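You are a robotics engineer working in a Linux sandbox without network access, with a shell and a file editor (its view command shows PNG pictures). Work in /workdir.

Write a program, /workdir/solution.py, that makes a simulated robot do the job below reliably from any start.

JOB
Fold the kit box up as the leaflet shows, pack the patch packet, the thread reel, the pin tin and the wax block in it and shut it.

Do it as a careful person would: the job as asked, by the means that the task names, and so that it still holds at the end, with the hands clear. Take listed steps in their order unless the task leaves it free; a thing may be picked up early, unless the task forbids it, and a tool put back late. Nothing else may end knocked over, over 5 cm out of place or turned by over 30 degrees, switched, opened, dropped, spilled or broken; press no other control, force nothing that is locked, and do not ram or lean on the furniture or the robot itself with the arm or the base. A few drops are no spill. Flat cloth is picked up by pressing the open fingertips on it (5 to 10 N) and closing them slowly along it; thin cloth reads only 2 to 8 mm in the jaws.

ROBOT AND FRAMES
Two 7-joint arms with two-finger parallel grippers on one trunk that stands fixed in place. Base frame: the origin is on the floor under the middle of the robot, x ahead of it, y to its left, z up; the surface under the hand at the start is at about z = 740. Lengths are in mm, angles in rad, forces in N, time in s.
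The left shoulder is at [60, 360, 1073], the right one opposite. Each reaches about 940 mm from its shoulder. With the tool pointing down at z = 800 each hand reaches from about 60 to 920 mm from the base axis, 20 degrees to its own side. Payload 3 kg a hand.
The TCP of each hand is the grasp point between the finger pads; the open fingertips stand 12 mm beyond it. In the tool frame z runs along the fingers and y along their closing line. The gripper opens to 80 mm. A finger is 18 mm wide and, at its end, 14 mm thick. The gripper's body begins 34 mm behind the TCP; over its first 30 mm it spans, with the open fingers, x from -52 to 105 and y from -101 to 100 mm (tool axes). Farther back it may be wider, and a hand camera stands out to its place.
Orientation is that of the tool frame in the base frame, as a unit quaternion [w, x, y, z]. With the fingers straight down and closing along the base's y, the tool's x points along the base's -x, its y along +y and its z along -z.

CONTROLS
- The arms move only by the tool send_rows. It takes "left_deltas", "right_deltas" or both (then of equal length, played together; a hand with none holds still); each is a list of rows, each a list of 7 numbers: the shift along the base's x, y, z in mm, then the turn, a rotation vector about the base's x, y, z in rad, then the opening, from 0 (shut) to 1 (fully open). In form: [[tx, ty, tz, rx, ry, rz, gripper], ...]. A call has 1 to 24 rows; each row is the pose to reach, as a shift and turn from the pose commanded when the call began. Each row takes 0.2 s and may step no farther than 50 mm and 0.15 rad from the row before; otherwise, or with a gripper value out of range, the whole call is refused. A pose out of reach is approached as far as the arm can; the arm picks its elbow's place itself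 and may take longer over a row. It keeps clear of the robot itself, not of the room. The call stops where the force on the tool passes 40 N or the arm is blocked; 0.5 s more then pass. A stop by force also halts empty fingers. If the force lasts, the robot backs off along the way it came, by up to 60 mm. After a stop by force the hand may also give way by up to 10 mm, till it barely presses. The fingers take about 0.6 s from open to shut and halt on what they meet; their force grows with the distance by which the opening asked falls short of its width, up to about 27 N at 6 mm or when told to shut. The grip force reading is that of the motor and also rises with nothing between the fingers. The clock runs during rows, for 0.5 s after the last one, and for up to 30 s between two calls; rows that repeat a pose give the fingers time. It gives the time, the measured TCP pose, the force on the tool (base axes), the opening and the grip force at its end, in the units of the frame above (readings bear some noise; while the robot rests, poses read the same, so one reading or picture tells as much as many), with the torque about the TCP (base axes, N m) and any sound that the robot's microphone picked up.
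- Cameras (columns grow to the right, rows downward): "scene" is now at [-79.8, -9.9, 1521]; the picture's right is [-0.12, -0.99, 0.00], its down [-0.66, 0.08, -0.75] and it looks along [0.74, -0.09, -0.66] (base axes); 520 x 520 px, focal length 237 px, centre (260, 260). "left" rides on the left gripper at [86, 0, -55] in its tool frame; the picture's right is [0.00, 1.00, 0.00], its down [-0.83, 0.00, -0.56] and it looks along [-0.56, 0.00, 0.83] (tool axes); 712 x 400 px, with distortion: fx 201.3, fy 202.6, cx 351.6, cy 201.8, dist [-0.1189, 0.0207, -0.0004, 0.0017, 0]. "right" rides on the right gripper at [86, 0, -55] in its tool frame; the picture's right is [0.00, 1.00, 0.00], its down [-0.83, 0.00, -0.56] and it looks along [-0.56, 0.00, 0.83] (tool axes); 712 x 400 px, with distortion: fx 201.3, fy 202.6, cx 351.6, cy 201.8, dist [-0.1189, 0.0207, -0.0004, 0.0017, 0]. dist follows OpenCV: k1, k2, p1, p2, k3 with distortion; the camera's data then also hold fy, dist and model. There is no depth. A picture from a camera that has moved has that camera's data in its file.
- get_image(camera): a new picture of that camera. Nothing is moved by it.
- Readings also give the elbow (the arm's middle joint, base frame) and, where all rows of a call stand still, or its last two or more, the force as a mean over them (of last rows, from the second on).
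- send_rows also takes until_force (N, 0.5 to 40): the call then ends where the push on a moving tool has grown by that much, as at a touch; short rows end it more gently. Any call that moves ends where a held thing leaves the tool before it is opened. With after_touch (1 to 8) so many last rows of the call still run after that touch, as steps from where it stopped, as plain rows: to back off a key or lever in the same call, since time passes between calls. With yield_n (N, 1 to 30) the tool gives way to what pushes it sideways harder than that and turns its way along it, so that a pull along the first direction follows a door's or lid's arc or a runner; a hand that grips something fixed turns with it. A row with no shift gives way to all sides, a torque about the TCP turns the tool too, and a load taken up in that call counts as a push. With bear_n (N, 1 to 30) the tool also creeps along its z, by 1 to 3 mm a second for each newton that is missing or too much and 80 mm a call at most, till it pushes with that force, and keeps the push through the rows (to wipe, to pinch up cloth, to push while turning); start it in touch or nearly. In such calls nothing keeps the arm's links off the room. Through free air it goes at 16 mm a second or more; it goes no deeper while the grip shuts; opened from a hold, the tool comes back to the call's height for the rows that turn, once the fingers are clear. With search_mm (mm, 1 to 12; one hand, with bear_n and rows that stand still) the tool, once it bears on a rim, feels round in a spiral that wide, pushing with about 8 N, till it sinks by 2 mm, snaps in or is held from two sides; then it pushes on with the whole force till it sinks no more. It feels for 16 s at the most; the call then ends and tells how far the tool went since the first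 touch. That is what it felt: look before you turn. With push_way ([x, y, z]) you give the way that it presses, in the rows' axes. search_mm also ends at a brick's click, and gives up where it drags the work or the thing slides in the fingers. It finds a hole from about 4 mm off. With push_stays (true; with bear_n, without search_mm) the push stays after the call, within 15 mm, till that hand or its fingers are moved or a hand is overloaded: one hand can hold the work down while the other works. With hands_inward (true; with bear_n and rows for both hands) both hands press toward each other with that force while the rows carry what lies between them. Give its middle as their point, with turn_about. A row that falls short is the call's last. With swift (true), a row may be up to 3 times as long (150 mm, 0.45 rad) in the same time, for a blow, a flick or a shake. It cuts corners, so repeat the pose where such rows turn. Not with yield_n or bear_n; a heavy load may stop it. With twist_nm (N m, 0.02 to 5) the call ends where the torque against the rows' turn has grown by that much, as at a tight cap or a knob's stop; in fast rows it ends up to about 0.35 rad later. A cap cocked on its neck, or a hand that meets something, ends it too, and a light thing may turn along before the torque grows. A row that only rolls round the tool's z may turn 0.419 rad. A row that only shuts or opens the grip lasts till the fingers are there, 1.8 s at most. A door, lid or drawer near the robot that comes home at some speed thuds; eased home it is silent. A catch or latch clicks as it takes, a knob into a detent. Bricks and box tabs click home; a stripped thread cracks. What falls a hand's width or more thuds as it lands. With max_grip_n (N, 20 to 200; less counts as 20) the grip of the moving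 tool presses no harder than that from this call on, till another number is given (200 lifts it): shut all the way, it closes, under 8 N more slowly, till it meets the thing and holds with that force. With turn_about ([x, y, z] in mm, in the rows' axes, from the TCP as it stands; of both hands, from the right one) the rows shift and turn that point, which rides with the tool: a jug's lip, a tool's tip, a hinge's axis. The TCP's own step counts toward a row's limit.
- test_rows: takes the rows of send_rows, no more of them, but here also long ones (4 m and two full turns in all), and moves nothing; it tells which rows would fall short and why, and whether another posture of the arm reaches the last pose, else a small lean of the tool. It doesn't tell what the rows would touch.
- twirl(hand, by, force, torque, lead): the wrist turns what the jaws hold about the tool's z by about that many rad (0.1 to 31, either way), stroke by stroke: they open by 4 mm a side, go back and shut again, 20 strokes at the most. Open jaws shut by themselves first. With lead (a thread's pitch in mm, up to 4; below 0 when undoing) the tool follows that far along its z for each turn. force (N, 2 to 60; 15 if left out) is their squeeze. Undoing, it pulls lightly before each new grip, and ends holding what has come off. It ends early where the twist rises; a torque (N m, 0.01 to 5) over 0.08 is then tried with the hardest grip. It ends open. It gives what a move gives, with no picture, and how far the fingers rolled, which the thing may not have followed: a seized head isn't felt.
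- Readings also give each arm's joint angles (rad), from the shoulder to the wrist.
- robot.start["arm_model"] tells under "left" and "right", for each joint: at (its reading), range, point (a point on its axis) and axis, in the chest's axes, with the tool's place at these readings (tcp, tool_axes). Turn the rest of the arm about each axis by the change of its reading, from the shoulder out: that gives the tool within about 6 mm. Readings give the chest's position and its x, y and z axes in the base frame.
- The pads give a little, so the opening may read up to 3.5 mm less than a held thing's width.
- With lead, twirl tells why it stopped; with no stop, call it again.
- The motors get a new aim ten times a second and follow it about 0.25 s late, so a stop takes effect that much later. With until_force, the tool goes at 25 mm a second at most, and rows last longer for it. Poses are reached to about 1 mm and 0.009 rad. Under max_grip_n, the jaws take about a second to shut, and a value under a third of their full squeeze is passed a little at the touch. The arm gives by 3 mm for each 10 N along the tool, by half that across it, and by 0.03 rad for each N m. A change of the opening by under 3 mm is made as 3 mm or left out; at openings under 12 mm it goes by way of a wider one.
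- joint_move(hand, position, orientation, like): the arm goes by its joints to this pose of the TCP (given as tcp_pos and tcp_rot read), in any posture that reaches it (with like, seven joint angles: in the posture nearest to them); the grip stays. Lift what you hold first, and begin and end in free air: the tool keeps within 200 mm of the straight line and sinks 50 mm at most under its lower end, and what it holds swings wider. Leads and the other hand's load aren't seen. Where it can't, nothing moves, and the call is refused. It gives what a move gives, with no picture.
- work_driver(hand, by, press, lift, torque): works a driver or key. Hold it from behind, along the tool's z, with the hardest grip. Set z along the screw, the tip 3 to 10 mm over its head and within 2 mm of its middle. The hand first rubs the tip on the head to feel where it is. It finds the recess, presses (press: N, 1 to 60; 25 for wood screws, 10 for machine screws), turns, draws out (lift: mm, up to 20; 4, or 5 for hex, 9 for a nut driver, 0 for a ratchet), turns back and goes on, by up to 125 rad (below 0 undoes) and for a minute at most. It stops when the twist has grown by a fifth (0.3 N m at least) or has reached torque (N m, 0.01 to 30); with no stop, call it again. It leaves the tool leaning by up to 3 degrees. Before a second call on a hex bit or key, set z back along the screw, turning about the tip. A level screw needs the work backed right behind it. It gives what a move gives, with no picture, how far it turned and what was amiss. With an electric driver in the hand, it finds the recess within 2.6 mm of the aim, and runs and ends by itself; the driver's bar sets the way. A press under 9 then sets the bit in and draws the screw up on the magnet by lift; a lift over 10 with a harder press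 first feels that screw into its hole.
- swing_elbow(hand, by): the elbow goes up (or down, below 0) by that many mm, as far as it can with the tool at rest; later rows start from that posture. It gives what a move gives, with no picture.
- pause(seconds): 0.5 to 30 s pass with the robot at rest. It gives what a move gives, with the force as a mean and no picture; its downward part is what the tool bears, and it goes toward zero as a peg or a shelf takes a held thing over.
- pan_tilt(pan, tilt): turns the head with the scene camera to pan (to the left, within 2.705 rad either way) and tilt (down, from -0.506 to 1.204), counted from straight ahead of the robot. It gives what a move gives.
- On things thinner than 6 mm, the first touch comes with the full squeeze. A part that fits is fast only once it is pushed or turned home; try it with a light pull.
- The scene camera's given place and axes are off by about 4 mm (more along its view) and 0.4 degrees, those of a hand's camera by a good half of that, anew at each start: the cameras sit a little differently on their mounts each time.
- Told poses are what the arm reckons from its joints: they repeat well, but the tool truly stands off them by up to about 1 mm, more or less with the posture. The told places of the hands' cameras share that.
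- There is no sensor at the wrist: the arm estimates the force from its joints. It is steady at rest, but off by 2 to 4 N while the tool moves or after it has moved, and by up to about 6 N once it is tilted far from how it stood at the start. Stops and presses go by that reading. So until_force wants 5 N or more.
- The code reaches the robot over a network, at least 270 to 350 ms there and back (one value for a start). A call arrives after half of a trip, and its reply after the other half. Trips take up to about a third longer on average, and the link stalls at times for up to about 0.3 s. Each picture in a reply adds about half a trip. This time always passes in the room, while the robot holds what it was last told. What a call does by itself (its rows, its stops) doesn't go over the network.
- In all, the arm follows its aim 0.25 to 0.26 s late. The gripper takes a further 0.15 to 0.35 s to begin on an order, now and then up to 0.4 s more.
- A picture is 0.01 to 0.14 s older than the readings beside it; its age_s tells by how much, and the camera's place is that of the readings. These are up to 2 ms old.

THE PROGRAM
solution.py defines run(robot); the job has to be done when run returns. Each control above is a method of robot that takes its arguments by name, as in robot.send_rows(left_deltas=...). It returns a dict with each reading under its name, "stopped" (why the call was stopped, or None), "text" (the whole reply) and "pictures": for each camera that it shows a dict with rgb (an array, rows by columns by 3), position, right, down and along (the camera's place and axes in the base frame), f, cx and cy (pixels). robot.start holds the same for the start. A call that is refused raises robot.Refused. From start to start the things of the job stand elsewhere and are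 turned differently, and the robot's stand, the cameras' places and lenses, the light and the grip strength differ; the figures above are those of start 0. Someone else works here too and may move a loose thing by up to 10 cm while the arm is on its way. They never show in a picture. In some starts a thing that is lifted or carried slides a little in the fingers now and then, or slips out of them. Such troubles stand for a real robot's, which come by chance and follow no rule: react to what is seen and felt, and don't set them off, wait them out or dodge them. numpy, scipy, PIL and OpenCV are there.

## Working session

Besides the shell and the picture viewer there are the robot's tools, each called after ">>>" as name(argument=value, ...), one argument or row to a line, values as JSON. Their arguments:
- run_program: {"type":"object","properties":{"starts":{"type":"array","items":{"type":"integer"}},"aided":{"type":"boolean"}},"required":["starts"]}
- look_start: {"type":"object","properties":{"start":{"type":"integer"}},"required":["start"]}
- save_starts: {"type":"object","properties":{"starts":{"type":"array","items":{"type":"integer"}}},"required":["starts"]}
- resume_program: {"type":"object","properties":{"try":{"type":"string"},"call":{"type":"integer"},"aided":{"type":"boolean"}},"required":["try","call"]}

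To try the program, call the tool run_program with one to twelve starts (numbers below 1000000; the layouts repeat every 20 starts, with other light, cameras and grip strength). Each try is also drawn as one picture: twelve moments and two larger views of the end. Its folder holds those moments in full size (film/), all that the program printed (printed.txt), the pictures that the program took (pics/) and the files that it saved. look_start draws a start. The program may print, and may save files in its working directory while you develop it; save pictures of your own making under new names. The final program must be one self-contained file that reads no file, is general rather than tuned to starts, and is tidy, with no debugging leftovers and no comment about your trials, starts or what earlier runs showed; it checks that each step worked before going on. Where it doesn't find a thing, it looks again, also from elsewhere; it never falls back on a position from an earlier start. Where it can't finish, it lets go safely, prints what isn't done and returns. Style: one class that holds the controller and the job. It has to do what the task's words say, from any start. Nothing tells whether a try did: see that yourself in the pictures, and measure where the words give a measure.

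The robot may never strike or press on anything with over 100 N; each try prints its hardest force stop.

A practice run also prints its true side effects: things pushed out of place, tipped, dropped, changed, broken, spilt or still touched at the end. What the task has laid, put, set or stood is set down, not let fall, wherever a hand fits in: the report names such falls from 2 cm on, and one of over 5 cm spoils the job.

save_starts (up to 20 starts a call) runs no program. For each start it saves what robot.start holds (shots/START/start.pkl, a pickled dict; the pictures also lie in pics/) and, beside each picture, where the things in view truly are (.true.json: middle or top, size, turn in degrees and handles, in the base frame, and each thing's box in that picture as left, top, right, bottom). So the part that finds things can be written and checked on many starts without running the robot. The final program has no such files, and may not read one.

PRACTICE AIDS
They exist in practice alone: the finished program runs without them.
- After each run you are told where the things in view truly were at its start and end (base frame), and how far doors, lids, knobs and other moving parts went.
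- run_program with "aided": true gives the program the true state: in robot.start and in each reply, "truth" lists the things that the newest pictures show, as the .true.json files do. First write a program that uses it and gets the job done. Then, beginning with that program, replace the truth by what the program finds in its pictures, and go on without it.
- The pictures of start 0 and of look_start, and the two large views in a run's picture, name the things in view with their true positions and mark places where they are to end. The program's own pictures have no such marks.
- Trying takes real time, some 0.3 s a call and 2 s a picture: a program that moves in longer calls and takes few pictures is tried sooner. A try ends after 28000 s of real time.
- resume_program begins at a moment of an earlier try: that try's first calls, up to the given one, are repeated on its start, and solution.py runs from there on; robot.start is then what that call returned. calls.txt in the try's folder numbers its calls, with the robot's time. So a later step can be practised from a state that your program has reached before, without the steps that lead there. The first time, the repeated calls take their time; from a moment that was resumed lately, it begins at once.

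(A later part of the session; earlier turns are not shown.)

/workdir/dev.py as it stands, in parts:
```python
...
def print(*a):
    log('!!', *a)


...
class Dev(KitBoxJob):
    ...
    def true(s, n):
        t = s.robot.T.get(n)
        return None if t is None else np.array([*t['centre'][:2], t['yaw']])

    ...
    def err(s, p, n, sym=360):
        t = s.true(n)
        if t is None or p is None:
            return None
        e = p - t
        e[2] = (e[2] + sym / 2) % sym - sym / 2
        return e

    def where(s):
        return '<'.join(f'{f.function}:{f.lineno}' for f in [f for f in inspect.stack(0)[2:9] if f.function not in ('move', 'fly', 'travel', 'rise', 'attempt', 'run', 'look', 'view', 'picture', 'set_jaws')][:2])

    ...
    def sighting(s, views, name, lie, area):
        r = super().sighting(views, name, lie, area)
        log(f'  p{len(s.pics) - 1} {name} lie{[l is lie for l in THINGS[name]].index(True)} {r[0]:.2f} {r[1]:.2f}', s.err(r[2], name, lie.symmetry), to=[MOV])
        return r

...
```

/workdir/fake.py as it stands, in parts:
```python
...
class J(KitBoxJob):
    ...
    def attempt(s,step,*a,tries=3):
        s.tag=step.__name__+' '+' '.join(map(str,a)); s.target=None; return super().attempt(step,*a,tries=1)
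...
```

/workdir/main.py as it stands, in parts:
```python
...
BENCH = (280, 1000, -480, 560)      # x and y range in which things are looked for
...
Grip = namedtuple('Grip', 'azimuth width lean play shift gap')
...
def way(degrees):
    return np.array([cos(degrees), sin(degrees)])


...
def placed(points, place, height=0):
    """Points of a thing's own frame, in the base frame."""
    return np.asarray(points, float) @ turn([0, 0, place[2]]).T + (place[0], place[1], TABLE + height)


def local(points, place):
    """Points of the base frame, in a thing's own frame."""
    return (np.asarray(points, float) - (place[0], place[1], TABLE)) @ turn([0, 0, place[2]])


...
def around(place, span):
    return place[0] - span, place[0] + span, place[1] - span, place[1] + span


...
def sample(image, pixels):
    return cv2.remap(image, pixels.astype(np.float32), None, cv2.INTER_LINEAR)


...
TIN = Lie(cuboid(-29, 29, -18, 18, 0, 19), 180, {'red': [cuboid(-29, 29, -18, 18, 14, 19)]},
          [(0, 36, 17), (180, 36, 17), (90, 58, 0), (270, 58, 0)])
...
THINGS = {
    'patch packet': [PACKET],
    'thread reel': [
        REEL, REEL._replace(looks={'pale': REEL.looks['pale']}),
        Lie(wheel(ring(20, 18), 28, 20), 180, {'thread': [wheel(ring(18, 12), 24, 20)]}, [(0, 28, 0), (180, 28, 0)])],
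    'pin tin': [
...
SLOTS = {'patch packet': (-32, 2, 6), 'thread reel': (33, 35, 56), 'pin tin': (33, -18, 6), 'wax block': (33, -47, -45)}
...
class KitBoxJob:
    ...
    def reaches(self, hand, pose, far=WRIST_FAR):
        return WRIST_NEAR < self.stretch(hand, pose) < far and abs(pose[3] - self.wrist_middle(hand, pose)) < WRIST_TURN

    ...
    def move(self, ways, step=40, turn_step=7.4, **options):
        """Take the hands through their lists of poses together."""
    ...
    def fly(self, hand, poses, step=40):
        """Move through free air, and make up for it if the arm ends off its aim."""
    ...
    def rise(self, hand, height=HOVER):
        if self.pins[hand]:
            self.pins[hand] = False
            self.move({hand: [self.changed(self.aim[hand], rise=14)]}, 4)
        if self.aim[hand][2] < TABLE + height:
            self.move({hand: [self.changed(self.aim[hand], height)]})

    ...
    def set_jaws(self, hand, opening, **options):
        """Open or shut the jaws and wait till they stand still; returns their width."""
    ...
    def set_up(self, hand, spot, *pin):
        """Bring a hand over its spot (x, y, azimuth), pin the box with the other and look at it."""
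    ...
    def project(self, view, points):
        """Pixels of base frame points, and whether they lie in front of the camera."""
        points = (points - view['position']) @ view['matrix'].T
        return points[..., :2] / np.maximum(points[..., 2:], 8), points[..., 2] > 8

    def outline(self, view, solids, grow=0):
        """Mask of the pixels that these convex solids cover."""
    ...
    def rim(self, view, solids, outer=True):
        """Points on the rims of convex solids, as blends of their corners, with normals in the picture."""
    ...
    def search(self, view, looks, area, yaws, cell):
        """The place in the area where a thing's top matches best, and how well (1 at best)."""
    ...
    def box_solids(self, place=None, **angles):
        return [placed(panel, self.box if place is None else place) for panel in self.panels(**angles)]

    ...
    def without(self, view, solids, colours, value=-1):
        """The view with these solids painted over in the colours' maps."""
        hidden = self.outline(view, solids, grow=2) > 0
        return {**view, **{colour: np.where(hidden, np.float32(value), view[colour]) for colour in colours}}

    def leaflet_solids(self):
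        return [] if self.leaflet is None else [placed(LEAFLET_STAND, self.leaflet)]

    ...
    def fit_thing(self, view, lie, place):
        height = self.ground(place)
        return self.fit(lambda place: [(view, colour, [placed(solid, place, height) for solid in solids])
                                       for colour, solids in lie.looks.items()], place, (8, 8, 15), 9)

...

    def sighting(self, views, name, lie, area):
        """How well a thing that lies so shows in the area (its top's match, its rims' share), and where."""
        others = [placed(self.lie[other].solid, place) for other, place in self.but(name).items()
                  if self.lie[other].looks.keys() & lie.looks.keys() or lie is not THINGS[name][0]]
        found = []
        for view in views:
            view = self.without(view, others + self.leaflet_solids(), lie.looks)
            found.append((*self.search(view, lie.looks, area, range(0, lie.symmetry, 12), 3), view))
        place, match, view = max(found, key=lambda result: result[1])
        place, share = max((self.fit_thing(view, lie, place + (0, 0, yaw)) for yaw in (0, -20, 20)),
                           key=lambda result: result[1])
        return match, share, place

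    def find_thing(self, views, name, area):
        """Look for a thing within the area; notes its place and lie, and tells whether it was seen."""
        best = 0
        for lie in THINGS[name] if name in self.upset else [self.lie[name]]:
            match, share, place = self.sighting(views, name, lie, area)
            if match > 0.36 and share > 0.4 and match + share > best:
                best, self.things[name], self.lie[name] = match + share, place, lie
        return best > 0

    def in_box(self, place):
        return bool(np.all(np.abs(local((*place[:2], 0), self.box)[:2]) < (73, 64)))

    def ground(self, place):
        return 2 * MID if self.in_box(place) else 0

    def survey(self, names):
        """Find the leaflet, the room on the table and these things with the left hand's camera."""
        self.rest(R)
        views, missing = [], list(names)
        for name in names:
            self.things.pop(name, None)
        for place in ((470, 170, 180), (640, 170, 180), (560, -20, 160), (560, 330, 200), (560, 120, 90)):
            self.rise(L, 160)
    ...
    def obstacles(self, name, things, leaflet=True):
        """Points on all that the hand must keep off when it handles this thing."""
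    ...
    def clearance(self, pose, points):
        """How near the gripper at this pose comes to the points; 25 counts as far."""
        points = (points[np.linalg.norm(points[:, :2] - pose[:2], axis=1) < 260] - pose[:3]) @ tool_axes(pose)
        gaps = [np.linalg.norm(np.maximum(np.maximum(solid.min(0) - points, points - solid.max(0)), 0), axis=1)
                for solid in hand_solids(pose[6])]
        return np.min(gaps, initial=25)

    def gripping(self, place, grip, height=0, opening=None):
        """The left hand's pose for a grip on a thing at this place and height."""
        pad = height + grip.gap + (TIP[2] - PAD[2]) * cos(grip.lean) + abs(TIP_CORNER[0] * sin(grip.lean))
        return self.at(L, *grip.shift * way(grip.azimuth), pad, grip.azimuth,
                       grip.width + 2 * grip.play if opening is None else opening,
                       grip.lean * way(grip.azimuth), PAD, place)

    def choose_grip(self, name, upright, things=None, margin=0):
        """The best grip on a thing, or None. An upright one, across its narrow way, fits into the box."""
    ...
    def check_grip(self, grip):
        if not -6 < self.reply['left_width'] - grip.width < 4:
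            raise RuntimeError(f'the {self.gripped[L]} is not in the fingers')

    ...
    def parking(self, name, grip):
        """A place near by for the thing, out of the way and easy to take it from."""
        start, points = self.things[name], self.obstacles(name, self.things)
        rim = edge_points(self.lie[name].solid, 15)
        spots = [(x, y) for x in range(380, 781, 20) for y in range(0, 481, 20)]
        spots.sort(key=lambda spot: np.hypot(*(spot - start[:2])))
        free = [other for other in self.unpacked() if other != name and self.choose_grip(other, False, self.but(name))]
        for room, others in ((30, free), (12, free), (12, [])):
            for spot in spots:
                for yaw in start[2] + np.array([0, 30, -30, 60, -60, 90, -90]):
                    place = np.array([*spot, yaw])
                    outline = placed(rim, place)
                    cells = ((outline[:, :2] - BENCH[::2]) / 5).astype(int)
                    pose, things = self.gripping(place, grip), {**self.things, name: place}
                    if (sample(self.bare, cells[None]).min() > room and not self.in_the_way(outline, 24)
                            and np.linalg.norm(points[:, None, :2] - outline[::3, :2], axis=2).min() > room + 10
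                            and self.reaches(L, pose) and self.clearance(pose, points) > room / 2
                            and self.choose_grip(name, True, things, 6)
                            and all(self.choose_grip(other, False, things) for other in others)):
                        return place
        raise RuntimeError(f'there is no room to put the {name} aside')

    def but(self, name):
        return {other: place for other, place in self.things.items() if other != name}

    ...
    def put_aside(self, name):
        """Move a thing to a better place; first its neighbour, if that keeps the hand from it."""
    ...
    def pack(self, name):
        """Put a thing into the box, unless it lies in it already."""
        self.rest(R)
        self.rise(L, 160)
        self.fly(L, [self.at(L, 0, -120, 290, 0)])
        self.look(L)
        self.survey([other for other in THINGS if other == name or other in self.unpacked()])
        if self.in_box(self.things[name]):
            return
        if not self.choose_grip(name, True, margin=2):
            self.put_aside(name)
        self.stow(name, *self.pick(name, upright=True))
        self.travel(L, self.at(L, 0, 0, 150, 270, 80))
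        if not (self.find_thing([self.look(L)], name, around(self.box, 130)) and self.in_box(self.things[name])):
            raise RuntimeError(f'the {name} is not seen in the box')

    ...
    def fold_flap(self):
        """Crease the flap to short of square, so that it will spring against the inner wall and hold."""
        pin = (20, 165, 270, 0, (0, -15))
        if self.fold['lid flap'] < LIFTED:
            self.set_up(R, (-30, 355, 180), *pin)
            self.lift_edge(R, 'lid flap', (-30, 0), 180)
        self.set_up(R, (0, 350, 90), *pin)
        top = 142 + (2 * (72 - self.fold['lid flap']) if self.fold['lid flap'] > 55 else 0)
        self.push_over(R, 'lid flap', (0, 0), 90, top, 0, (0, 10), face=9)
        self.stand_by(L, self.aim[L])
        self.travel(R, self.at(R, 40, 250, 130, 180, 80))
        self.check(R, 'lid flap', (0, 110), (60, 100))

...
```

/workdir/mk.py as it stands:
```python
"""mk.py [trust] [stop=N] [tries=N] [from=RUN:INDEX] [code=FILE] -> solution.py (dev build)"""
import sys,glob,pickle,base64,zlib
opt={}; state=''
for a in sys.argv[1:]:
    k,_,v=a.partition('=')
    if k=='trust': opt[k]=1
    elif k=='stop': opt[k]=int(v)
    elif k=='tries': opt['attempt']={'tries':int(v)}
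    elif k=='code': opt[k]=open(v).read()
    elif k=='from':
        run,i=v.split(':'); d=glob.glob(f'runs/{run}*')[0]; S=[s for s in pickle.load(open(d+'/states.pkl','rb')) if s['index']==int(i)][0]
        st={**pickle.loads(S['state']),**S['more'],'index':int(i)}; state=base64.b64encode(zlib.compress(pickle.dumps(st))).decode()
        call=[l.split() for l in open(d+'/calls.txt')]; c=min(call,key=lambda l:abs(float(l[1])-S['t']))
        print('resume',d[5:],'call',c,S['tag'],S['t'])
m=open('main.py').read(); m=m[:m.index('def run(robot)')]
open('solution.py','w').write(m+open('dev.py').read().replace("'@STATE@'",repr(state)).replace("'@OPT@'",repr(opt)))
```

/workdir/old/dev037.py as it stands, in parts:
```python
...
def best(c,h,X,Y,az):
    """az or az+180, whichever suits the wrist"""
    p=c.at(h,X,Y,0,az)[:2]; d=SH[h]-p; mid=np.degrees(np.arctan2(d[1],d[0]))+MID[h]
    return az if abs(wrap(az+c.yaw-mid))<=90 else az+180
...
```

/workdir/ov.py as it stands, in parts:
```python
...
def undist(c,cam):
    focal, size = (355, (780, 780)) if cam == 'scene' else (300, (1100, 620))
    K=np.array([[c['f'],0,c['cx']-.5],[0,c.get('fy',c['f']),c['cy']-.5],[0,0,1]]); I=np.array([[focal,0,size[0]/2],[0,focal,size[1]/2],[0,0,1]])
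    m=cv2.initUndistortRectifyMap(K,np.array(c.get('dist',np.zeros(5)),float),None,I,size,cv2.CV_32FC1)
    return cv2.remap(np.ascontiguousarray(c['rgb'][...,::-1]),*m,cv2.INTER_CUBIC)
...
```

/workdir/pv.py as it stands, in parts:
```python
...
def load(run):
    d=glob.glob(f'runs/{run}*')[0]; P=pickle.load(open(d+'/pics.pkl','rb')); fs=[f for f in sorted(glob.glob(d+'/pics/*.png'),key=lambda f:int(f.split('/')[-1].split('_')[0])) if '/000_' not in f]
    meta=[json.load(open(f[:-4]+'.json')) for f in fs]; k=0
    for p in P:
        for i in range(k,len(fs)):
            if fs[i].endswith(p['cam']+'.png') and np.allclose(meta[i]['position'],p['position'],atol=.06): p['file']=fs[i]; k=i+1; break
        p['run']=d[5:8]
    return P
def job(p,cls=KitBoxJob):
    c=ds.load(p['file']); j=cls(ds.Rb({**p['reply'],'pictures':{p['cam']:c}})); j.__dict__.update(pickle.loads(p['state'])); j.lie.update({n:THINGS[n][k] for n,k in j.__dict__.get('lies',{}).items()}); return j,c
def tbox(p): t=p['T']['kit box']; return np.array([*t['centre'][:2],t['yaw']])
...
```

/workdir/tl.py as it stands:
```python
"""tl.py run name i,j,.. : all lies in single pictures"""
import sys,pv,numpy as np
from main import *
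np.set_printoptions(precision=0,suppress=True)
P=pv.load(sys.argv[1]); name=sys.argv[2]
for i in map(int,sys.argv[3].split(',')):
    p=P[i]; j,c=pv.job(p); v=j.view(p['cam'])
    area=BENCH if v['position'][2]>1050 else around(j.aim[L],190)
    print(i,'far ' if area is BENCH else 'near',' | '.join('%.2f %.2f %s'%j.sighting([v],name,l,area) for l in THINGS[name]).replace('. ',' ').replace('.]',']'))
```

View /workdir/v/a.png

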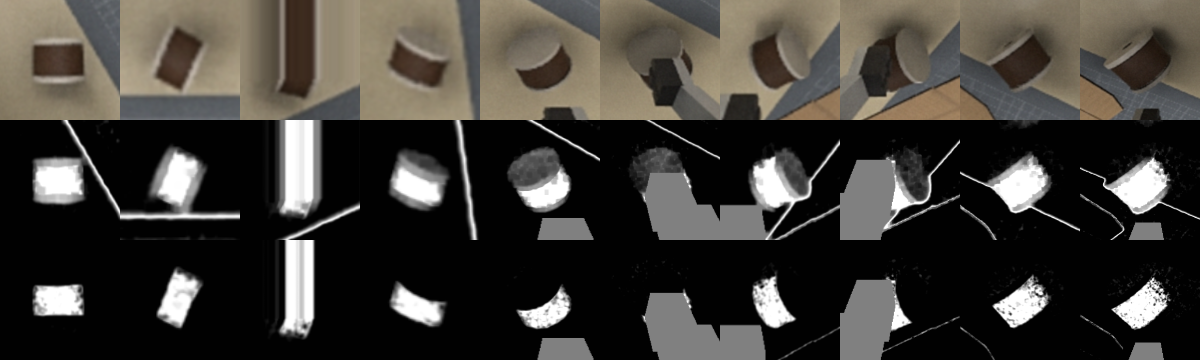

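```bash
cd /workdir && python3 - <<'P'
s=open('main.py').read()
def rep(a,b,n=1):
    global s
    assert s.count(a)==n,(a,s.count(a))
    s=s.replace(a,b)
a=s.index("    def sighting(self"); b=s.index("    def in_box(self")
s=s[:a]+'''    def sighting(self, views, name, lie, area):
        """How surely a thing that lies so is seen within the area (0 if it is not), and where."""
        fallen = lie is not THINGS[name][0]
        others = [placed(self.lie[other].solid, place) for other, place in self.but(name).items()
                  if fallen or self.lie[other].looks.keys() & lie.looks.keys()]
        found = []
        for view in views:
            view = self.without(view, others + self.leaflet_solids(), lie.looks)
            place, match = self.search(view, lie.looks, area, range(0, lie.symmetry, 12), 3)
            if (match > 0.43 and self.on_table(place)) if fallen else match > 0.36:
                found.append((place, match, view))
        if not found:
            return 0, None
        place, match, view = max(found, key=lambda result: result[1])
        place, share = max((self.fit_thing(view, lie, place + (0, 0, yaw)) for yaw in (0, -20, 20)),
                           key=lambda result: result[1])
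        return (match + share - 0.2 * fallen) * (share > 0.4), place

    def find_thing(self, views, name, area):
        """Look for a thing within the area; notes its place and lie, and tells whether it was seen."""
        lies = THINGS[name] if name in self.upset else [self.lie[name]]
        sure, place, lie = max(((*self.sighting(views, name, lie, area), lie) for lie in lies),
                               key=lambda result: result[0])
        if sure:
            self.things[name], self.lie[name] = place, lie
        return bool(sure)

    def room(self, points):
        """How far the bare table goes on round all these points."""
        return sample(self.bare, (points[None, :, :2] - BENCH[::2]) / 5).min()

    def on_table(self, place):
        return self.room(place[None]) > 10 or np.hypot(*(place - self.box)[:2]) < 220

'''+s[b:]
rep("""                    cells = ((outline[:, :2] - BENCH[::2]) / 5).astype(int)
""","")
rep("sample(self.bare, cells[None]).min() > room and","self.room(outline) > room and")
open('main.py','w').write(s)
s=open('dev.py').read()
s=s.replace("{r[0]:.2f} {r[1]:.2f}', s.err(r[2], name, lie.symmetry)","{r[0]:.2f}', s.err(r[1], name, lie.symmetry)")
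open('dev.py','w').write(s)
s=open('tl.py').read()
s=s.replace("'%.2f %.2f %s'","'%.2f %s'")
open('tl.py','w').write(s)
P
sh TL
```

```text
Traceback (most recent call last):
  File "/workdir/tl.py", line 9, in <module>
    print(i,'far ' if area is BENCH else 'near',' | '.join('%.2f %s'%j.sighting([v],name,l,area) for l in THINGS[name]).replace('. ',' ').replace('.]',']'))
                                                ~~~~~~~~~~^^^^^^^^^^^^^^^^^^^^^^^^^^^^^^^^^^^^^^^^^^^^^^^^^^^^^^^^^^^^^
  File "/workdir/tl.py", line 9, in <genexpr>
    print(i,'far ' if area is BENCH else 'near',' | '.join('%.2f %s'%j.sighting([v],name,l,area) for l in THINGS[name]).replace('. ',' ').replace('.]',']'))
                                                                     ~~~~~~~~~~^^^^^^^^^^^^^^^^^
  File "/workdir/main.py", line 766, in sighting
    if (match > 0.43 and self.on_table(place)) if fallen else match > 0.36:
                         ~~~~~~~~~~~~~^^^^^^^
  File "/workdir/main.py", line 789, in on_table
    return self.room(place[None]) > 10 or np.hypot(*(place - self.box)[:2]) < 220
           ~~~~~~~~~^^^^^^^^^^^^^
  File "/workdir/main.py", line 786, in room
    return sample(self.bare, (points[None, :, :2] - BENCH[::2]) / 5).min()
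           ~~~~~~^^^^^^^^^^^^^^^^^^^^^^^^^^^^^^^^^^^^^^^^^^^^^^^^^^^
  File "/workdir/main.py", line 120, in sample
    return cv2.remap(image, pixels.astype(np.float32), None, cv2.INTER_LINEAR)
           ~~~~~~~~~^^^^^^^^^^^^^^^^^^^^^^^^^^^^^^^^^^^^^^^^^^^^^^^^^^^^^^^^^^
cv2.error: OpenCV(4.12.0) /io/opencv/modules/imgproc/src/imgwarp.cpp:694: error: (-215:Assertion failed) !ssize.empty() in function 'remapBilinear'

Traceback (most recent call last):
  File "/workdir/tl.py", line 9, in <module>
    print(i,'far ' if area is BENCH else 'near',' | '.join('%.2f %s'%j.sighting([v],name,l,area) for l in THINGS[name]).replace('. ',' ').replace('.]',']'))
                                                ~~~~~~~~~~^^^^^^^^^^^^^^^^^^^^^^^^^^^^^^^^^^^^^^^^^^^^^^^^^^^^^^^^^^^^^
  File "/workdir/tl.py", line 9, in <genexpr>
    print(i,'far ' if area is BENCH else 'near',' | '.join('%.2f %s'%j.sighting([v],name,l,area) for l in THINGS[name]).replace('. ',' ').replace('.]',']'))
                                                                     ~~~~~~~~~~^^^^^^^^^^^^^^^^^
  File "/workdir/main.py", line 766, in sighting
    if (match > 0.43 and self.on_table(place)) if fallen else match > 0.36:
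                         ~~~~~~~~~~~~~^^^^^^^
  File "/workdir/main.py", line 789, in on_table
    return self.room(place[None]) > 10 or np.hypot(*(place - self.box)[:2]) < 220
           ~~~~~~~~~^^^^^^^^^^^^^
  File "/workdir/main.py", line 786, in room
    return sample(self.bare, (points[None, :, :2] - BENCH[::2]) / 5).min()
           ~~~~~~^^^^^^^^^^^^^^^^^^^^^^^^^^^^^^^^^^^^^^^^^^^^^^^^^^^
  File "/workdir/main.py", line 120, in sample
    return cv2.remap(image, pixels.astype(np.float32), None, cv2.INTER_LINEAR)
           ~~~~~~~~~^^^^^^^^^^^^^^^^^^^^^^^^^^^^^^^^^^^^^^^^^^^^^^^^^^^^^^^^^^
cv2.error: OpenCV(4.12.0) /io/opencv/modules/imgproc/src/imgwarp.cpp:694: error: (-215:Assertion failed) !ssize.empty() in function 'remapBilinear'

Traceback (most recent call last):
  File "/workdir/tl.py", line 9, in <module>
    print(i,'far ' if area is BENCH else 'near',' | '.join('%.2f %s'%j.sighting([v],name,l,area) for l in THINGS[name]).replace('. ',' ').replace('.]',']'))
                                                ~~~~~~~~~~^^^^^^^^^^^^^^^^^^^^^^^^^^^^^^^^^^^^^^^^^^^^^^^^^^^^^^^^^^^^^
  File "/workdir/tl.py", line 9, in <genexpr>
    print(i,'far ' if area is BENCH else 'near',' | '.join('%.2f %s'%j.sighting([v],name,l,area) for l in THINGS[name]).replace('. ',' ').replace('.]',']'))
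                                                                     ~~~~~~~~~~^^^^^^^^^^^^^^^^^
  File "/workdir/main.py", line 766, in sighting
    if (match > 0.43 and self.on_table(place)) if fallen else match > 0.36:
                         ~~~~~~~~~~~~~^^^^^^^
  File "/workdir/main.py", line 789, in on_table
    return self.room(place[None]) > 10 or np.hypot(*(place - self.box)[:2]) < 220
           ~~~~~~~~~^^^^^^^^^^^^^
  File "/workdir/main.py", line 786, in room
    return sample(self.bare, (points[None, :, :2] - BENCH[::2]) / 5).min()
           ~~~~~~^^^^^^^^^^^^^^^^^^^^^^^^^^^^^^^^^^^^^^^^^^^^^^^^^^^
  File "/workdir/main.py", line 120, in sample
    return cv2.remap(image, pixels.astype(np.float32), None, cv2.INTER_LINEAR)
           ~~~~~~~~~^^^^^^^^^^^^^^^^^^^^^^^^^^^^^^^^^^^^^^^^^^^^^^^^^^^^^^^^^^
cv2.error: OpenCV(4.12.0) /io/opencv/modules/imgproc/src/imgwarp.cpp:694: error: (-215:Assertion failed) !ssize.empty() in function 'remapBilinear'

Traceback (most recent call last):
  File "/workdir/tl.py", line 9, in <module>
    print(i,'far ' if area is BENCH else 'near',' | '.join('%.2f %s'%j.sighting([v],name,l,area) for l in THINGS[name]).replace('. ',' ').replace('.]',']'))
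                                                ~~~~~~~~~~^^^^^^^^^^^^^^^^^^^^^^^^^^^^^^^^^^^^^^^^^^^^^^^^^^^^^^^^^^^^^
  File "/workdir/tl.py", line 9, in <genexpr>
    print(i,'far ' if area is BENCH else 'near',' | '.join('%.2f %s'%j.sighting([v],name,l,area) for l in THINGS[name]).replace('. ',' ').replace('.]',']'))
                                                                     ~~~~~~~~~~^^^^^^^^^^^^^^^^^
  File "/workdir/main.py", line 766, in sighting
    if (match > 0.43 and self.on_table(place)) if fallen else match > 0.36:
                         ~~~~~~~~~~~~~^^^^^^^
  File "/workdir/main.py", line 789, in on_table
    return self.room(place[None]) > 10 or np.hypot(*(place - self.box)[:2]) < 220
           ~~~~~~~~~^^^^^^^^^^^^^
  File "/workdir/main.py", line 786, in room
    return sample(self.bare, (points[None, :, :2] - BENCH[::2]) / 5).min()
           ~~~~~~^^^^^^^^^^^^^^^^^^^^^^^^^^^^^^^^^^^^^^^^^^^^^^^^^^^
  File "/workdir/main.py", line 120, in sample
    return cv2.remap(image, pixels.astype(np.float32), None, cv2.INTER_LINEAR)
           ~~~~~~~~~^^^^^^^^^^^^^^^^^^^^^^^^^^^^^^^^^^^^^^^^^^^^^^^^^^^^^^^^^^
cv2.error: OpenCV(4.12.0) /io/opencv/modules/imgproc/src/imgwarp.cpp:694: error: (-215:Assertion failed) !ssize.empty() in function 'remapBilinear'

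Traceback (most recent call last):
  File "/workdir/tl.py", line 9, in <module>
    print(i,'far ' if area is BENCH else 'near',' | '.join('%.2f %s'%j.sighting([v],name,l,area) for l in THINGS[name]).replace('. ',' ').replace('.]',']'))
                                                ~~~~~~~~~~^^^^^^^^^^^^^^^^^^^^^^^^^^^^^^^^^^^^^^^^^^^^^^^^^^^^^^^^^^^^^
  File "/workdir/tl.py", line 9, in <genexpr>
    print(i,'far ' if area is BENCH else 'near',' | '.join('%.2f %s'%j.sighting([v],name,l,area) for l in THINGS[name]).replace('. ',' ').replace('.]',']'))
                                                                     ~~~~~~~~~~^^^^^^^^^^^^^^^^^
  File "/workdir/main.py", line 766, in sighting
    if (match > 0.43 and self.on_table(place)) if fallen else match > 0.36:
                         ~~~~~~~~~~~~~^^^^^^^
  File "/workdir/main.py", line 789, in on_table
    return self.room(place[None]) > 10 or np.hypot(*(place - self.box)[:2]) < 220
           ~~~~~~~~~^^^^^^^^^^^^^
  File "/workdir/main.py", line 786, in room
    return sample(self.bare, (points[None, :, :2] - BENCH[::2]) / 5).min()
           ~~~~~~^^^^^^^^^^^^^^^^^^^^^^^^^^^^^^^^^^^^^^^^^^^^^^^^^^^
  File "/workdir/main.py", line 120, in sample
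    return cv2.remap(image, pixels.astype(np.float32), None, cv2.INTER_LINEAR)
           ~~~~~~~~~^^^^^^^^^^^^^^^^^^^^^^^^^^^^^^^^^^^^^^^^^^^^^^^^^^^^^^^^^^
cv2.error: OpenCV(4.12.0) /io/opencv/modules/imgproc/src/imgwarp.cpp:694: error: (-215:Assertion failed) !ssize.empty() in function 'remapBilinear'
```

```bash
cd /workdir && python3 - <<'P'
s=open('pv.py').read()
s=s.replace("        p['run']=d[5:8]\n","        p['run']=d[5:8]; p['more']=more\n").replace("    meta=[json","    more=pickle.load(open(d+'/states.pkl','rb'))[-1]['more']\n    meta=[json")
s=s.replace("j.lie.update(","j.__dict__.update(p['more']); j.lie.update(")
open('pv.py','w').write(s)
P
sh TL 2>&1 | tail -40 | cut -c1-150
```

```text
15 far  0.98 [522 315 184] | 0.00 None | 1.32 [520 320 165]
16 far  0.00 None | 0.00 None | 1.25 [519 320 162]
17 far  1.25 [517 316 167] | 0.00 None | 0.00 None
18 far  0.00 None | 0.00 None | 1.42 [521 320 163]
19 far  0.00 None | 0.00 None | 0.00 None
20 near 0.00 None | 0.00 None | 1.35 [521 321 162]
21 near 0.00 None | 0.00 None | 1.33 [522 321 163]
22 near 0.00 None | 0.00 None | 1.40 [519 321 164]
23 near 0.00 None | 0.00 None | 1.31 [519 321 164]

15 far  0.88 [520 313  12] | 0.00 None | 1.08 [440 114 147]
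16 far  0.00 None | 0.00 None | 0.00 None
17 far  0.00 None | 0.00 None | 0.00 None
18 far  0.00 [510 317   3] | 0.00 None | 0.00 None
19 far  0.00 None | 0.00 None | 0.88 [441 116 135]
30 near 0.00 None | 0.00 None | 0.82 [438 115 163]
31 near 0.00 None | 0.00 None | 0.00 None
32 near 0.00 None | 0.00 None | 1.01 [439 117 158]
33 near 0.00 None | 0.00 None | 0.00 None
34 near 0.00 None | 0.00 None | 0.95 [439 114 151]
35 near 0.00 None | 0.00 None | 0.93 [439 116 159]

109 far  0.00 None | 1.63 [419 164  78] | 0.00 None
110 far  0.00 None | 0.00 None | 0.00 None
113 far  0.00 None | 1.53 [421 165  77] | 0.00 None
114 far  0.00 None | 1.63 [419 164  77] | 0.00 None
115 far  0.00 None | 1.63 [419 164  78] | 0.00 None

101 far  1.73 [757  81  82] | 0.00 None | 0.00 None
102 far  1.20 [758  82  69] | 0.00 None | 1.30 [763  82  82]
103 near 0.00 [815 -34  58] | 0.00 None | 1.34 [764  82  83]

115 far  0.00 None | 0.00 None | 1.36 [613 214  45]
116 far  0.00 None | 0.00 None | 0.92 [612 212  46]
117 far  0.93 [603 224  45] | 0.00 None | 1.14 [613 214  44]
118 near 0.00 None | 0.00 None | 1.20 [614 215  44]
```

```bash
cd /workdir && python3 - <<'P'
s=open('main.py').read()
def rep(a,b,n=1):
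    global s
    assert s.count(a)==n,(a,s.count(a))
    s=s.replace(a,b)
rep("< (73, 64)))","< (80, 70)))")
rep('''        """Put a thing into the box, unless it lies in it already."""''','''        """Put a thing into its slot in the box, unless it has fallen there or is not to be had from elsewhere in it."""''')
rep("""        if self.in_box(self.things[name]):
            return
        if not self.choose_grip(name, True, margin=2):
            self.put_aside(name)
""","""        place, grip = self.things[name], self.choose_grip(name, True, margin=2)
        off = np.abs(local((*place[:2], 0), self.box)[:2] - SLOTS[name][::2]).max()
        if self.in_box(place) and (off < 12 or not grip):
            return
        if not grip:
            self.put_aside(name)
""")
open('main.py','w').write(s)
P
for d in runs/064_*; do echo -n "$(basename $d) "; sed -n '/^#16/,/^#17/p' $d/moves.txt | grep -E " box | LF " | grep -v '|' | tr '\n' ';' | cut -c1-330; echo; done
```

```text
064_start20 p81 box [2 -1.2 -0.6] 0.66;p82 box [1.3 -1.1 -0.3] 0.79;p83 LF 25/28.7;p83 box [0.6 0.1 0 ] 0.84;p83 LF 28/28.7;p84 box [1.6 -1.9 0 ] 0.54 NOFIT;p84 box [1.6 -1.9 0 ] 0.54 NOFIT;!! fold_flap : the box is not seen clearly;p85 box [0.2 -2.6 0.2] 0.55;p86 box [-0.2 -2.4 0.4] 0.62;p87 LF 73/70.0;p87 box [3 -2 -0.4] 0.88;p87 LF 72/70

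064_start21 p67 box [0.6 -0.4 0.3] 1.00;p68 box [-0.1 -0.4 0.4] 0.97;p69 LF 21/28.9;p69 box [-0.1 1.9 -0.4] 0.92;p69 LF 24/28.9;p70 box [-1.6 1.3 0 ] 0.95;p71 box [-2.4 1.4 0.2] 0.94;p72 LF 70/72.4;p72 box [0.3 1.2 -0.4] 0.93;p72 LF 71/72.4;

064_start23 p66 box [2.9 -0.4 -0 ] 0.98;p67 box [1.9 -0.1 0.2] 1.00;p68 LF 25/29.2;p68 box [3 1 -0.7] 0.96;p68 LF 27/29.2;p69 box [2.5 -0.9 -0.5] 0.99;p70 box [2 -1.1 -0.4] 0.97;p71 LF 72/70.7;p71 box [2.7 -0.9 -0.8] 0.97;p71 LF 71/70.7;

064_start24 p67 box [0.6 -0.5 -0.1] 0.88;p68 box [-0.4 -0.2 0.1] 0.84;p69 LF 26/29.4;p69 box [0.2 0.7 0.1] 0.87;p69 LF 28/29.4;p70 box [-0.8 -1.6 0.3] 0.97;p71 box [-0.6 -1.5 0.2] 0.96;p72 LF 72/70.8;p72 box [1.1 -1.2 0 ] 0.94;p72 LF 72/70.8;

064_start25 p64 box [0.2 0.2 -0.1] 1.00;p65 box [0.1 0.4 -0.1] 1.00;p66 LF 20/27.1;p66 box [1.1 1.3 0.1] 0.91;p66 LF 20/27.1;p67 box [0 3.6 0.3] 0.84;p68 box [-2 2.9 0.8] 0.85;p69 LF 68/73.2;p69 box [-0 2.1 0.3] 0.66;p69 LF 70/73.2;

064_start26 p63 box [1.9 0.1 -0.4] 0.99;p64 box [1.3 0.2 -0.3] 0.95;p65 LF 26/28.6;p65 box [1 0.5 0.1] 0.96;p65 LF 28/28.6;p66 box [2 -0.4 0.1] 1.00;p67 box [1.2 -0.3 0.2] 1.00;p68 LF 72/71.0;p68 box [1.4 -0 0.1] 0.99;p68 LF 71/71.0;

064_start27 p63 box [0.3 -1.1 0.1] 1.00;p64 box [-0.3 -1.1 0.2] 1.00;p65 LF 24/28.1;p65 box [-1 -0.1 -0.3] 0.98;p65 LF 27/28.1;p66 box [-1 -0.7 -0.2] 1.00;p67 box [-1.6 -0.7 -0.1] 0.99;p68 LF 71/70.5;p68 box [-0.1 -0.3 -0.4] 1.00;p68 LF 70/70.5;

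064_start29 p61 box [0.6 -0.3 0.3] 1.00;p62 box [0.6 0.1 0.2] 1.00;p63 LF 25/29.5;p63 box [0.5 0.9 0.3] 0.97;p63 LF 24/29.5;p64 box [-2.4 2 1 ] 0.91;p65 box [-2.5 2.3 0.9] 0.91;p66 LF 70/73.9;p66 box [-0.8 2 0.6] 0.92;p66 LF 70/73.9;

064_start36 p63 box [0.4 -0.1 -0.1] 0.74;p64 box [-0.3 -0.1 0.1] 0.84;p65 LF 25/27.1;p65 box [-0.7 0 0.3] 0.90;p65 LF 28/27.1;p66 box [1.3 -1.8 0.2] 0.99;p67 box [1.1 -1.9 0.2] 0.99;p68 LF 74/70.3;p68 box [1.2 -1.6 -0 ] 0.87;p68 LF 74/70.3;

064_start37 p61 box [0.2 0.6 0 ] 1.00;p62 box [0 0.6 0.1] 1.00;p63 LF 20/27.9;p63 box [-0 2 0.2] 0.93;p63 LF 20/27.9;p64 box [0.9 3.9 0.2] 0.83;p65 box [-0.5 4.4 0.5] 0.78;p66 LF 68/74.3;p66 box [-0.5 1 0.4] 0.80;p66 LF 74/74.3;

064_start39 p65 box [-0.6 -0.8 0.1] 1.00;p66 box [-1 -0.8 0.2] 1.00;p67 LF 24/28.6;p67 box [-0.1 0.2 0.4] 0.97;p67 LF 26/28.6;p68 box [-2.3 0.4 0.7] 0.98;p69 box [-2.8 0.1 0.8] 0.97;p70 LF 71/71.6;p70 box [-0.4 0.6 0.4] 0.98;p70 LF 70/71.6;

064_start8 p70 box [2 -1.7 0.2] 0.76;p71 box [1.1 -1.7 0.4] 0.84;p72 LF 24/28.2;p72 box [0.7 -0.7 -0.3] 0.84;p72 LF 26/28.2;p73 box [-0.4 -1.4 0.1] 0.98;p74 box [-0.8 -1.3 0.2] 0.90;p75 LF 70/71.1;p75 box [1.8 -0.8 -0.5] 0.89;p75 LF 70/71.1;
```

```bash
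cd /workdir && cat > t4.py <<'P'
import sys,pv,numpy as np,cv2,ov
from main import *
ims=[]
for a in sys.argv[1:]:
    r,i=a.split(':'); p=pv.load(r)[int(i)]; j,c=pv.job(p); v=j.view(p['cam']); im=cv2.convertScaleAbs(ov.undist(c,p['cam']),alpha=1.25); j.box=pv.tbox(p)
    g=cv2.cvtColor((np.clip(v['card'],-2,1)*80+170).astype(np.uint8),cv2.COLOR_GRAY2BGR)
    sol=j.box_solids(); b,n=j.rim(v,sol); px=j.project(v,b@np.vstack(sol))[0]
    for u in px: cv2.circle(g,tuple(map(int,u.round())),1,(0,0,255),-1)
    ims.append(cv2.resize(np.vstack([im[:500,130:970],g[:500,130:970]]),None,fx=.7,fy=.7,interpolation=cv2.INTER_AREA)); print(j.mount[R],j.card_colour[R])
cv2.imwrite('v/a.png',np.hstack(ims))
P
python3 t4.py 064_start20:84 064_start37:65
```

```text
[-2.03110876  0.8889747   1.70826469  0.14416225 -0.0292622  -0.06205737] [0.16912413 0.24537086 4.764346  ]
[-0.83430478 -2.0312122  -7.35578896  0.16484427 -0.0274109  -0.06638606] [0.20847607 0.34957123 4.77695   ]
```

View /workdir/v/a.png

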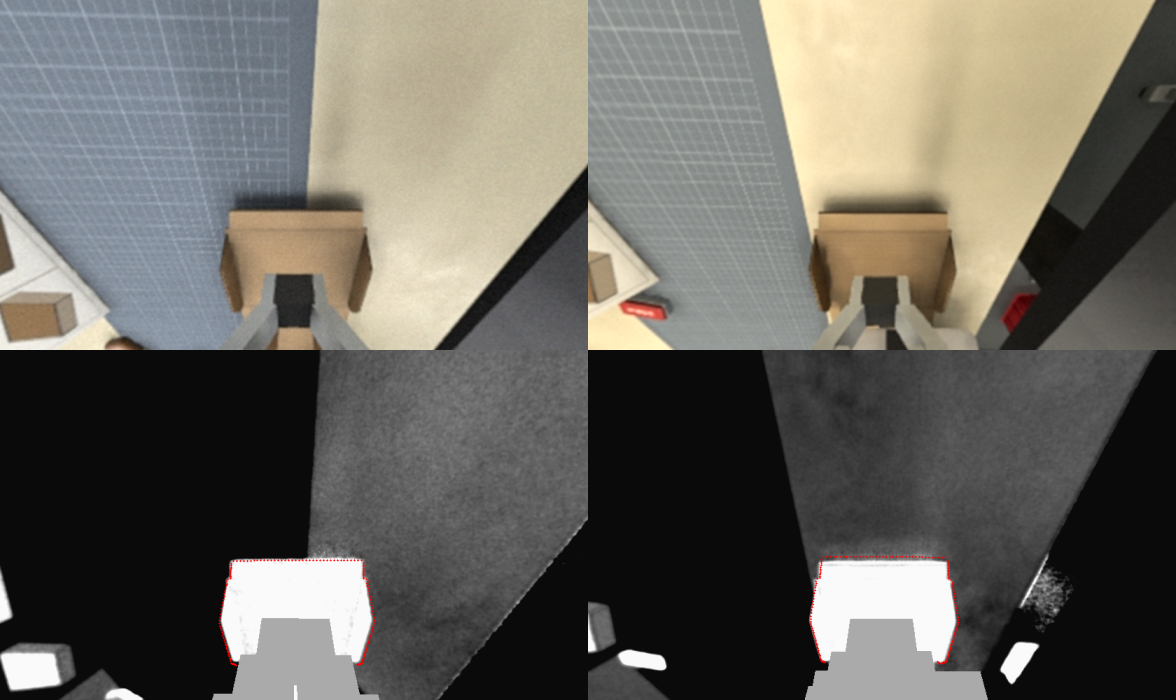

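```bash
cd /workdir && python3 - <<'P'
s=open('main.py').read()
def rep(a,b,n=1):
    global s
    assert s.count(a)==n,(a,s.count(a))
    s=s.replace(a,b)
rep("""        pin = (20, 165, 270, 0, (0, -15))
""","""        spot, pin = (-30, 355, 180), (20, 165, 270, 0, (0, -15))
""")
rep("self.set_up(R, (-30, 355, 180), *pin)","self.set_up(R, spot, *pin)")
rep("self.set_up(R, (0, 350, 90), *pin)","self.set_up(R, spot, *pin)")
open('main.py','w').write(s)
P
for d in runs/063_* runs/064_*; do echo -n "$(basename $d) "; sed -n '/^#22 .*shut/,/^#23/p' $d/moves.txt | grep -E " box | L " | grep -v '|' | tail -3 | tr '\n' ';' | cut -c1-130; done; python3 t4.py 064_start37:109 064_start36:$(grep -E "^p[0-9]+ L " runs/064_start36/log.txt | tail -1 | cut -d' ' -f1 | tr -d p)
```

```text
063_start10 063_start11 063_start12 063_start13 063_start14 063_start15 063_start16 063_start18 063_start19 063_start2 063_start7 063_start8 064_start20 064_start21 p119 L 90/92.7;p119 box [-0.7 -0.2 -0.7] 0.97;p119 L 90/92.7;
064_start23 064_start24 064_start25 p112 L 90/92.9;p112 box [-0.2 -0.8 -0.3] 0.98;p112 L 90/92.9;
064_start26 p112 L 90/92.2;p112 box [-0.5 -1 -0.7] 0.92;p112 L 90/92.2;
064_start27 p109 L 90/92.5;p109 box [0.1 -0.8 -0.1] 0.84;p109 L 90/92.5;
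064_start29 p107 L 90/91.8;p107 box [-0.1 0.6 0.1] 0.96;p107 L 90/91.8;
064_start36 p126 L 92/92.9;p126 box [-0.9 -1.2 -0.2] 0.84;p126 L 90/92.9;
064_start37 p112 L 90/94.5;p112 box [0.7 -0.1 -0.6] 0.73;p112 L 88/94.5;
064_start39 p119 L 90/92.5;p119 box [0.3 -0.3 -0.1] 0.87;p119 L 90/92.5;
064_start8 p116 L 90/92.6;p116 box [-0.4 -1.2 -0.3] 1.00;p116 L 90/92.6;
[-0.83430478 -2.0312122  -7.35578896  0.16484427 -0.0274109  -0.06638606] [0.20847607 0.34957123 4.77695   ]
[-3.66675079 -0.50001637 -0.22828526  0.08646023 -0.0537541  -0.12394766] [0.24247265 0.32218432 4.61139   ]
```

View /workdir/v/a.png

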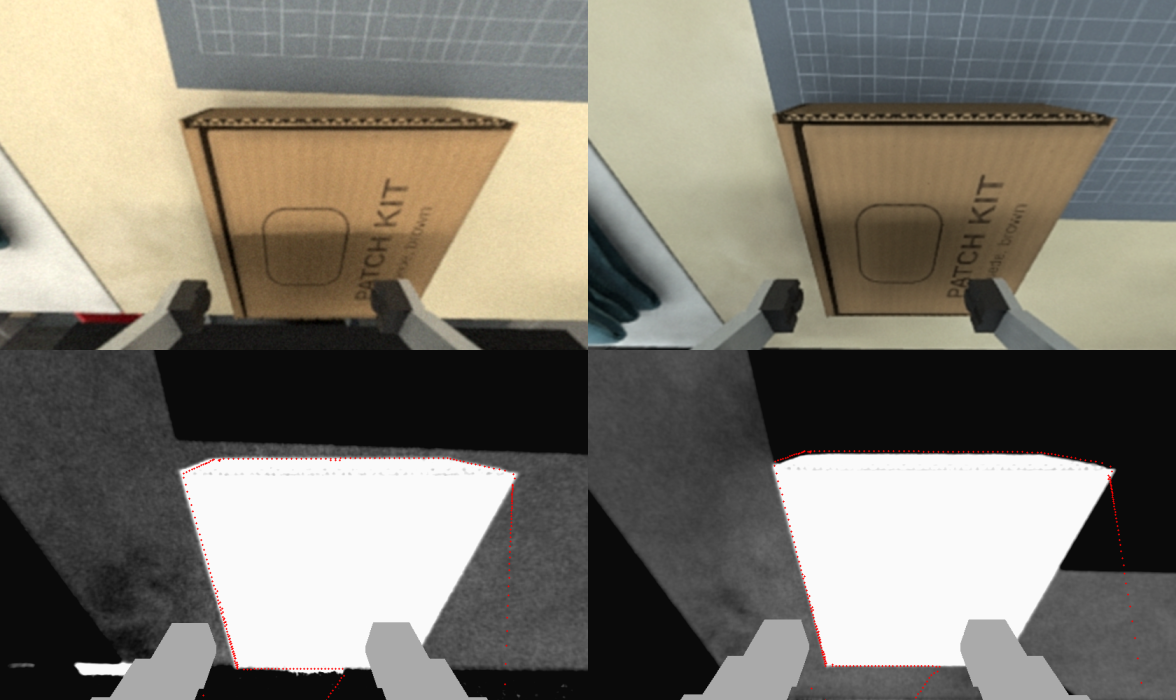

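```bash
cd /workdir && cat > c1.py <<'P'
def tip_over(name, turn_by, towards=None):
    """practice only: turn a thing over with a leaned grip"""
    self.upset.add(name); self.survey([name]); place, lie = self.things[name], self.lie[name]
    for _ in range(2):
        g = self.choose_grip(name, False); self.rise(L, 130); self.fly(L, [self.gripping(self.things[name], g, 100)])
        self.find_thing([self.view(L)], name, around(place, 190))
    place, lie = self.things[name], self.lie[name]; side = lie is not THINGS[name][0]
    pts = self.obstacles(name, self.things); best = (-9, None)
    for az, w, _ in (TIN.grips[2:] if name == 'pin tin' else [(90, 40, 0), (270, 40, 0)] if side else lie.grips):
        for l0, l1 in ((33 - turn_by, 33) if turn_by > 70 else (-40, turn_by - 40), (30, 30 - turn_by)):
            d = way(place[2] + az) * np.sign(l1 - l0)
            if towards is not None and d @ towards < 0: continue
            g = Grip(az, w, l0, 8, 0, 12 if side else 3); a = self.gripping(place, g); ca = self.clearance(a, pts)
            if not self.reaches(L, a) or ca < 4 or l0 < -52: continue
            for x in range(440, 760, 40):
                for y in range(160, 400, 40):
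                    q = np.array([x, y, place[2]]); g1 = g._replace(lean=l1, gap=8); b = self.gripping(q, g1)
                    if not self.reaches(L, b) or self.room(q[None]) < 60: continue
                    e = np.linalg.norm(pts[:, :2] - q[:2], axis=1).min()
                    m = min(ca, 12) + min(self.clearance(b, pts), 12) + min(e, 110) / 4 - np.hypot(*(q - place)[:2]) / 60
                    if e > 45 and m > best[0] and self.clearance(b, pts) > 4: best = (m, (g, g1, q, d))
    if best[1] is None: raise RuntimeError('no way')
    g, g1, q, d = best[1]
    self.rise(L, 150); self.fly(L, [self.gripping(place, g, 150), self.gripping(place, g, 40)], 25)
    self.move({L: [self.gripping(place, g)]}, 5, until_force=10); self.gripped[L] = name; self.set_jaws(L, 0, max_grip_n=20); self.check_grip(g)
    self.move({L: [self.gripping(place, g, 70, 0), self.gripping(q, g1, 70, 0)]}, 25, 5)
    self.move({L: [self.gripping(q, g1, 0, 0)]}, 4, until_force=8)
    self.set_jaws(L, g.width + 14); self.gripped[L] = None; self.rise(L, 150); self.things[name] = q
    self.way = d

def tip_twice(name):
    if self.attempt(tip_over, name, 79, tries=2): self.attempt(tip_over, name, 66, self.way, tries=2)

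def drop_in(name):
    """practice only: leave a thing in the box away from its slot"""
    keep = SLOTS[name]; SLOTS[name] = (28, -25, -25)
    self.attempt(self.pack, name); SLOTS[name] = keep

LAY = {(559, -195): 6, (620, -66): 9, (600, -53): 10, (587, -146): 11, (553, -28): 15, (564, -88): 18}
lay = LAY.get(tuple(int(v) for v in self.true('kit box')[:2]))
steps = self.steps()
for k, st in enumerate(steps):
    if k == 19 and lay:
        self.index = 30
        if lay in (6, 10, 15):
            for n, a in (('thread reel', 79), ('pin tin', 79), ('wax block', 85)): self.attempt(tip_over, n, a, tries=2)
        if lay in (9, 11):
            for n in ('pin tin', 'thread reel'): tip_twice(n)
        if lay in (18, 15): drop_in('thread reel')
    if k == 20 and lay == 18: drop_in('pin tin')
    self.index = k
    if not self.attempt(*st[1:]): print('FAILED'); break
for hand in (R, L): self.attempt(self.rest, hand)
P
python3 mk.py code=c1.py; python3 fake.py 4 17 | grep -E "==|pack |rror|Trace" | cut -c1-200; rm -rf runs/062_*; df -h /workdir | tail -1
```

```text
== 4 t=1262 calls=607  clea:pat[540 240 186]h14 clea:thr[420 220   5]h34 stow:path42 pack:pin[780 100 112]l15h14
== 17 t=1262 calls=597  clea:thr[660 180 -86]h32 stow:path42 stow:thrh32 pack:pin[760 180  71]l-46h14
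/dev/vda        252G  2.8G   79G   4% /
```

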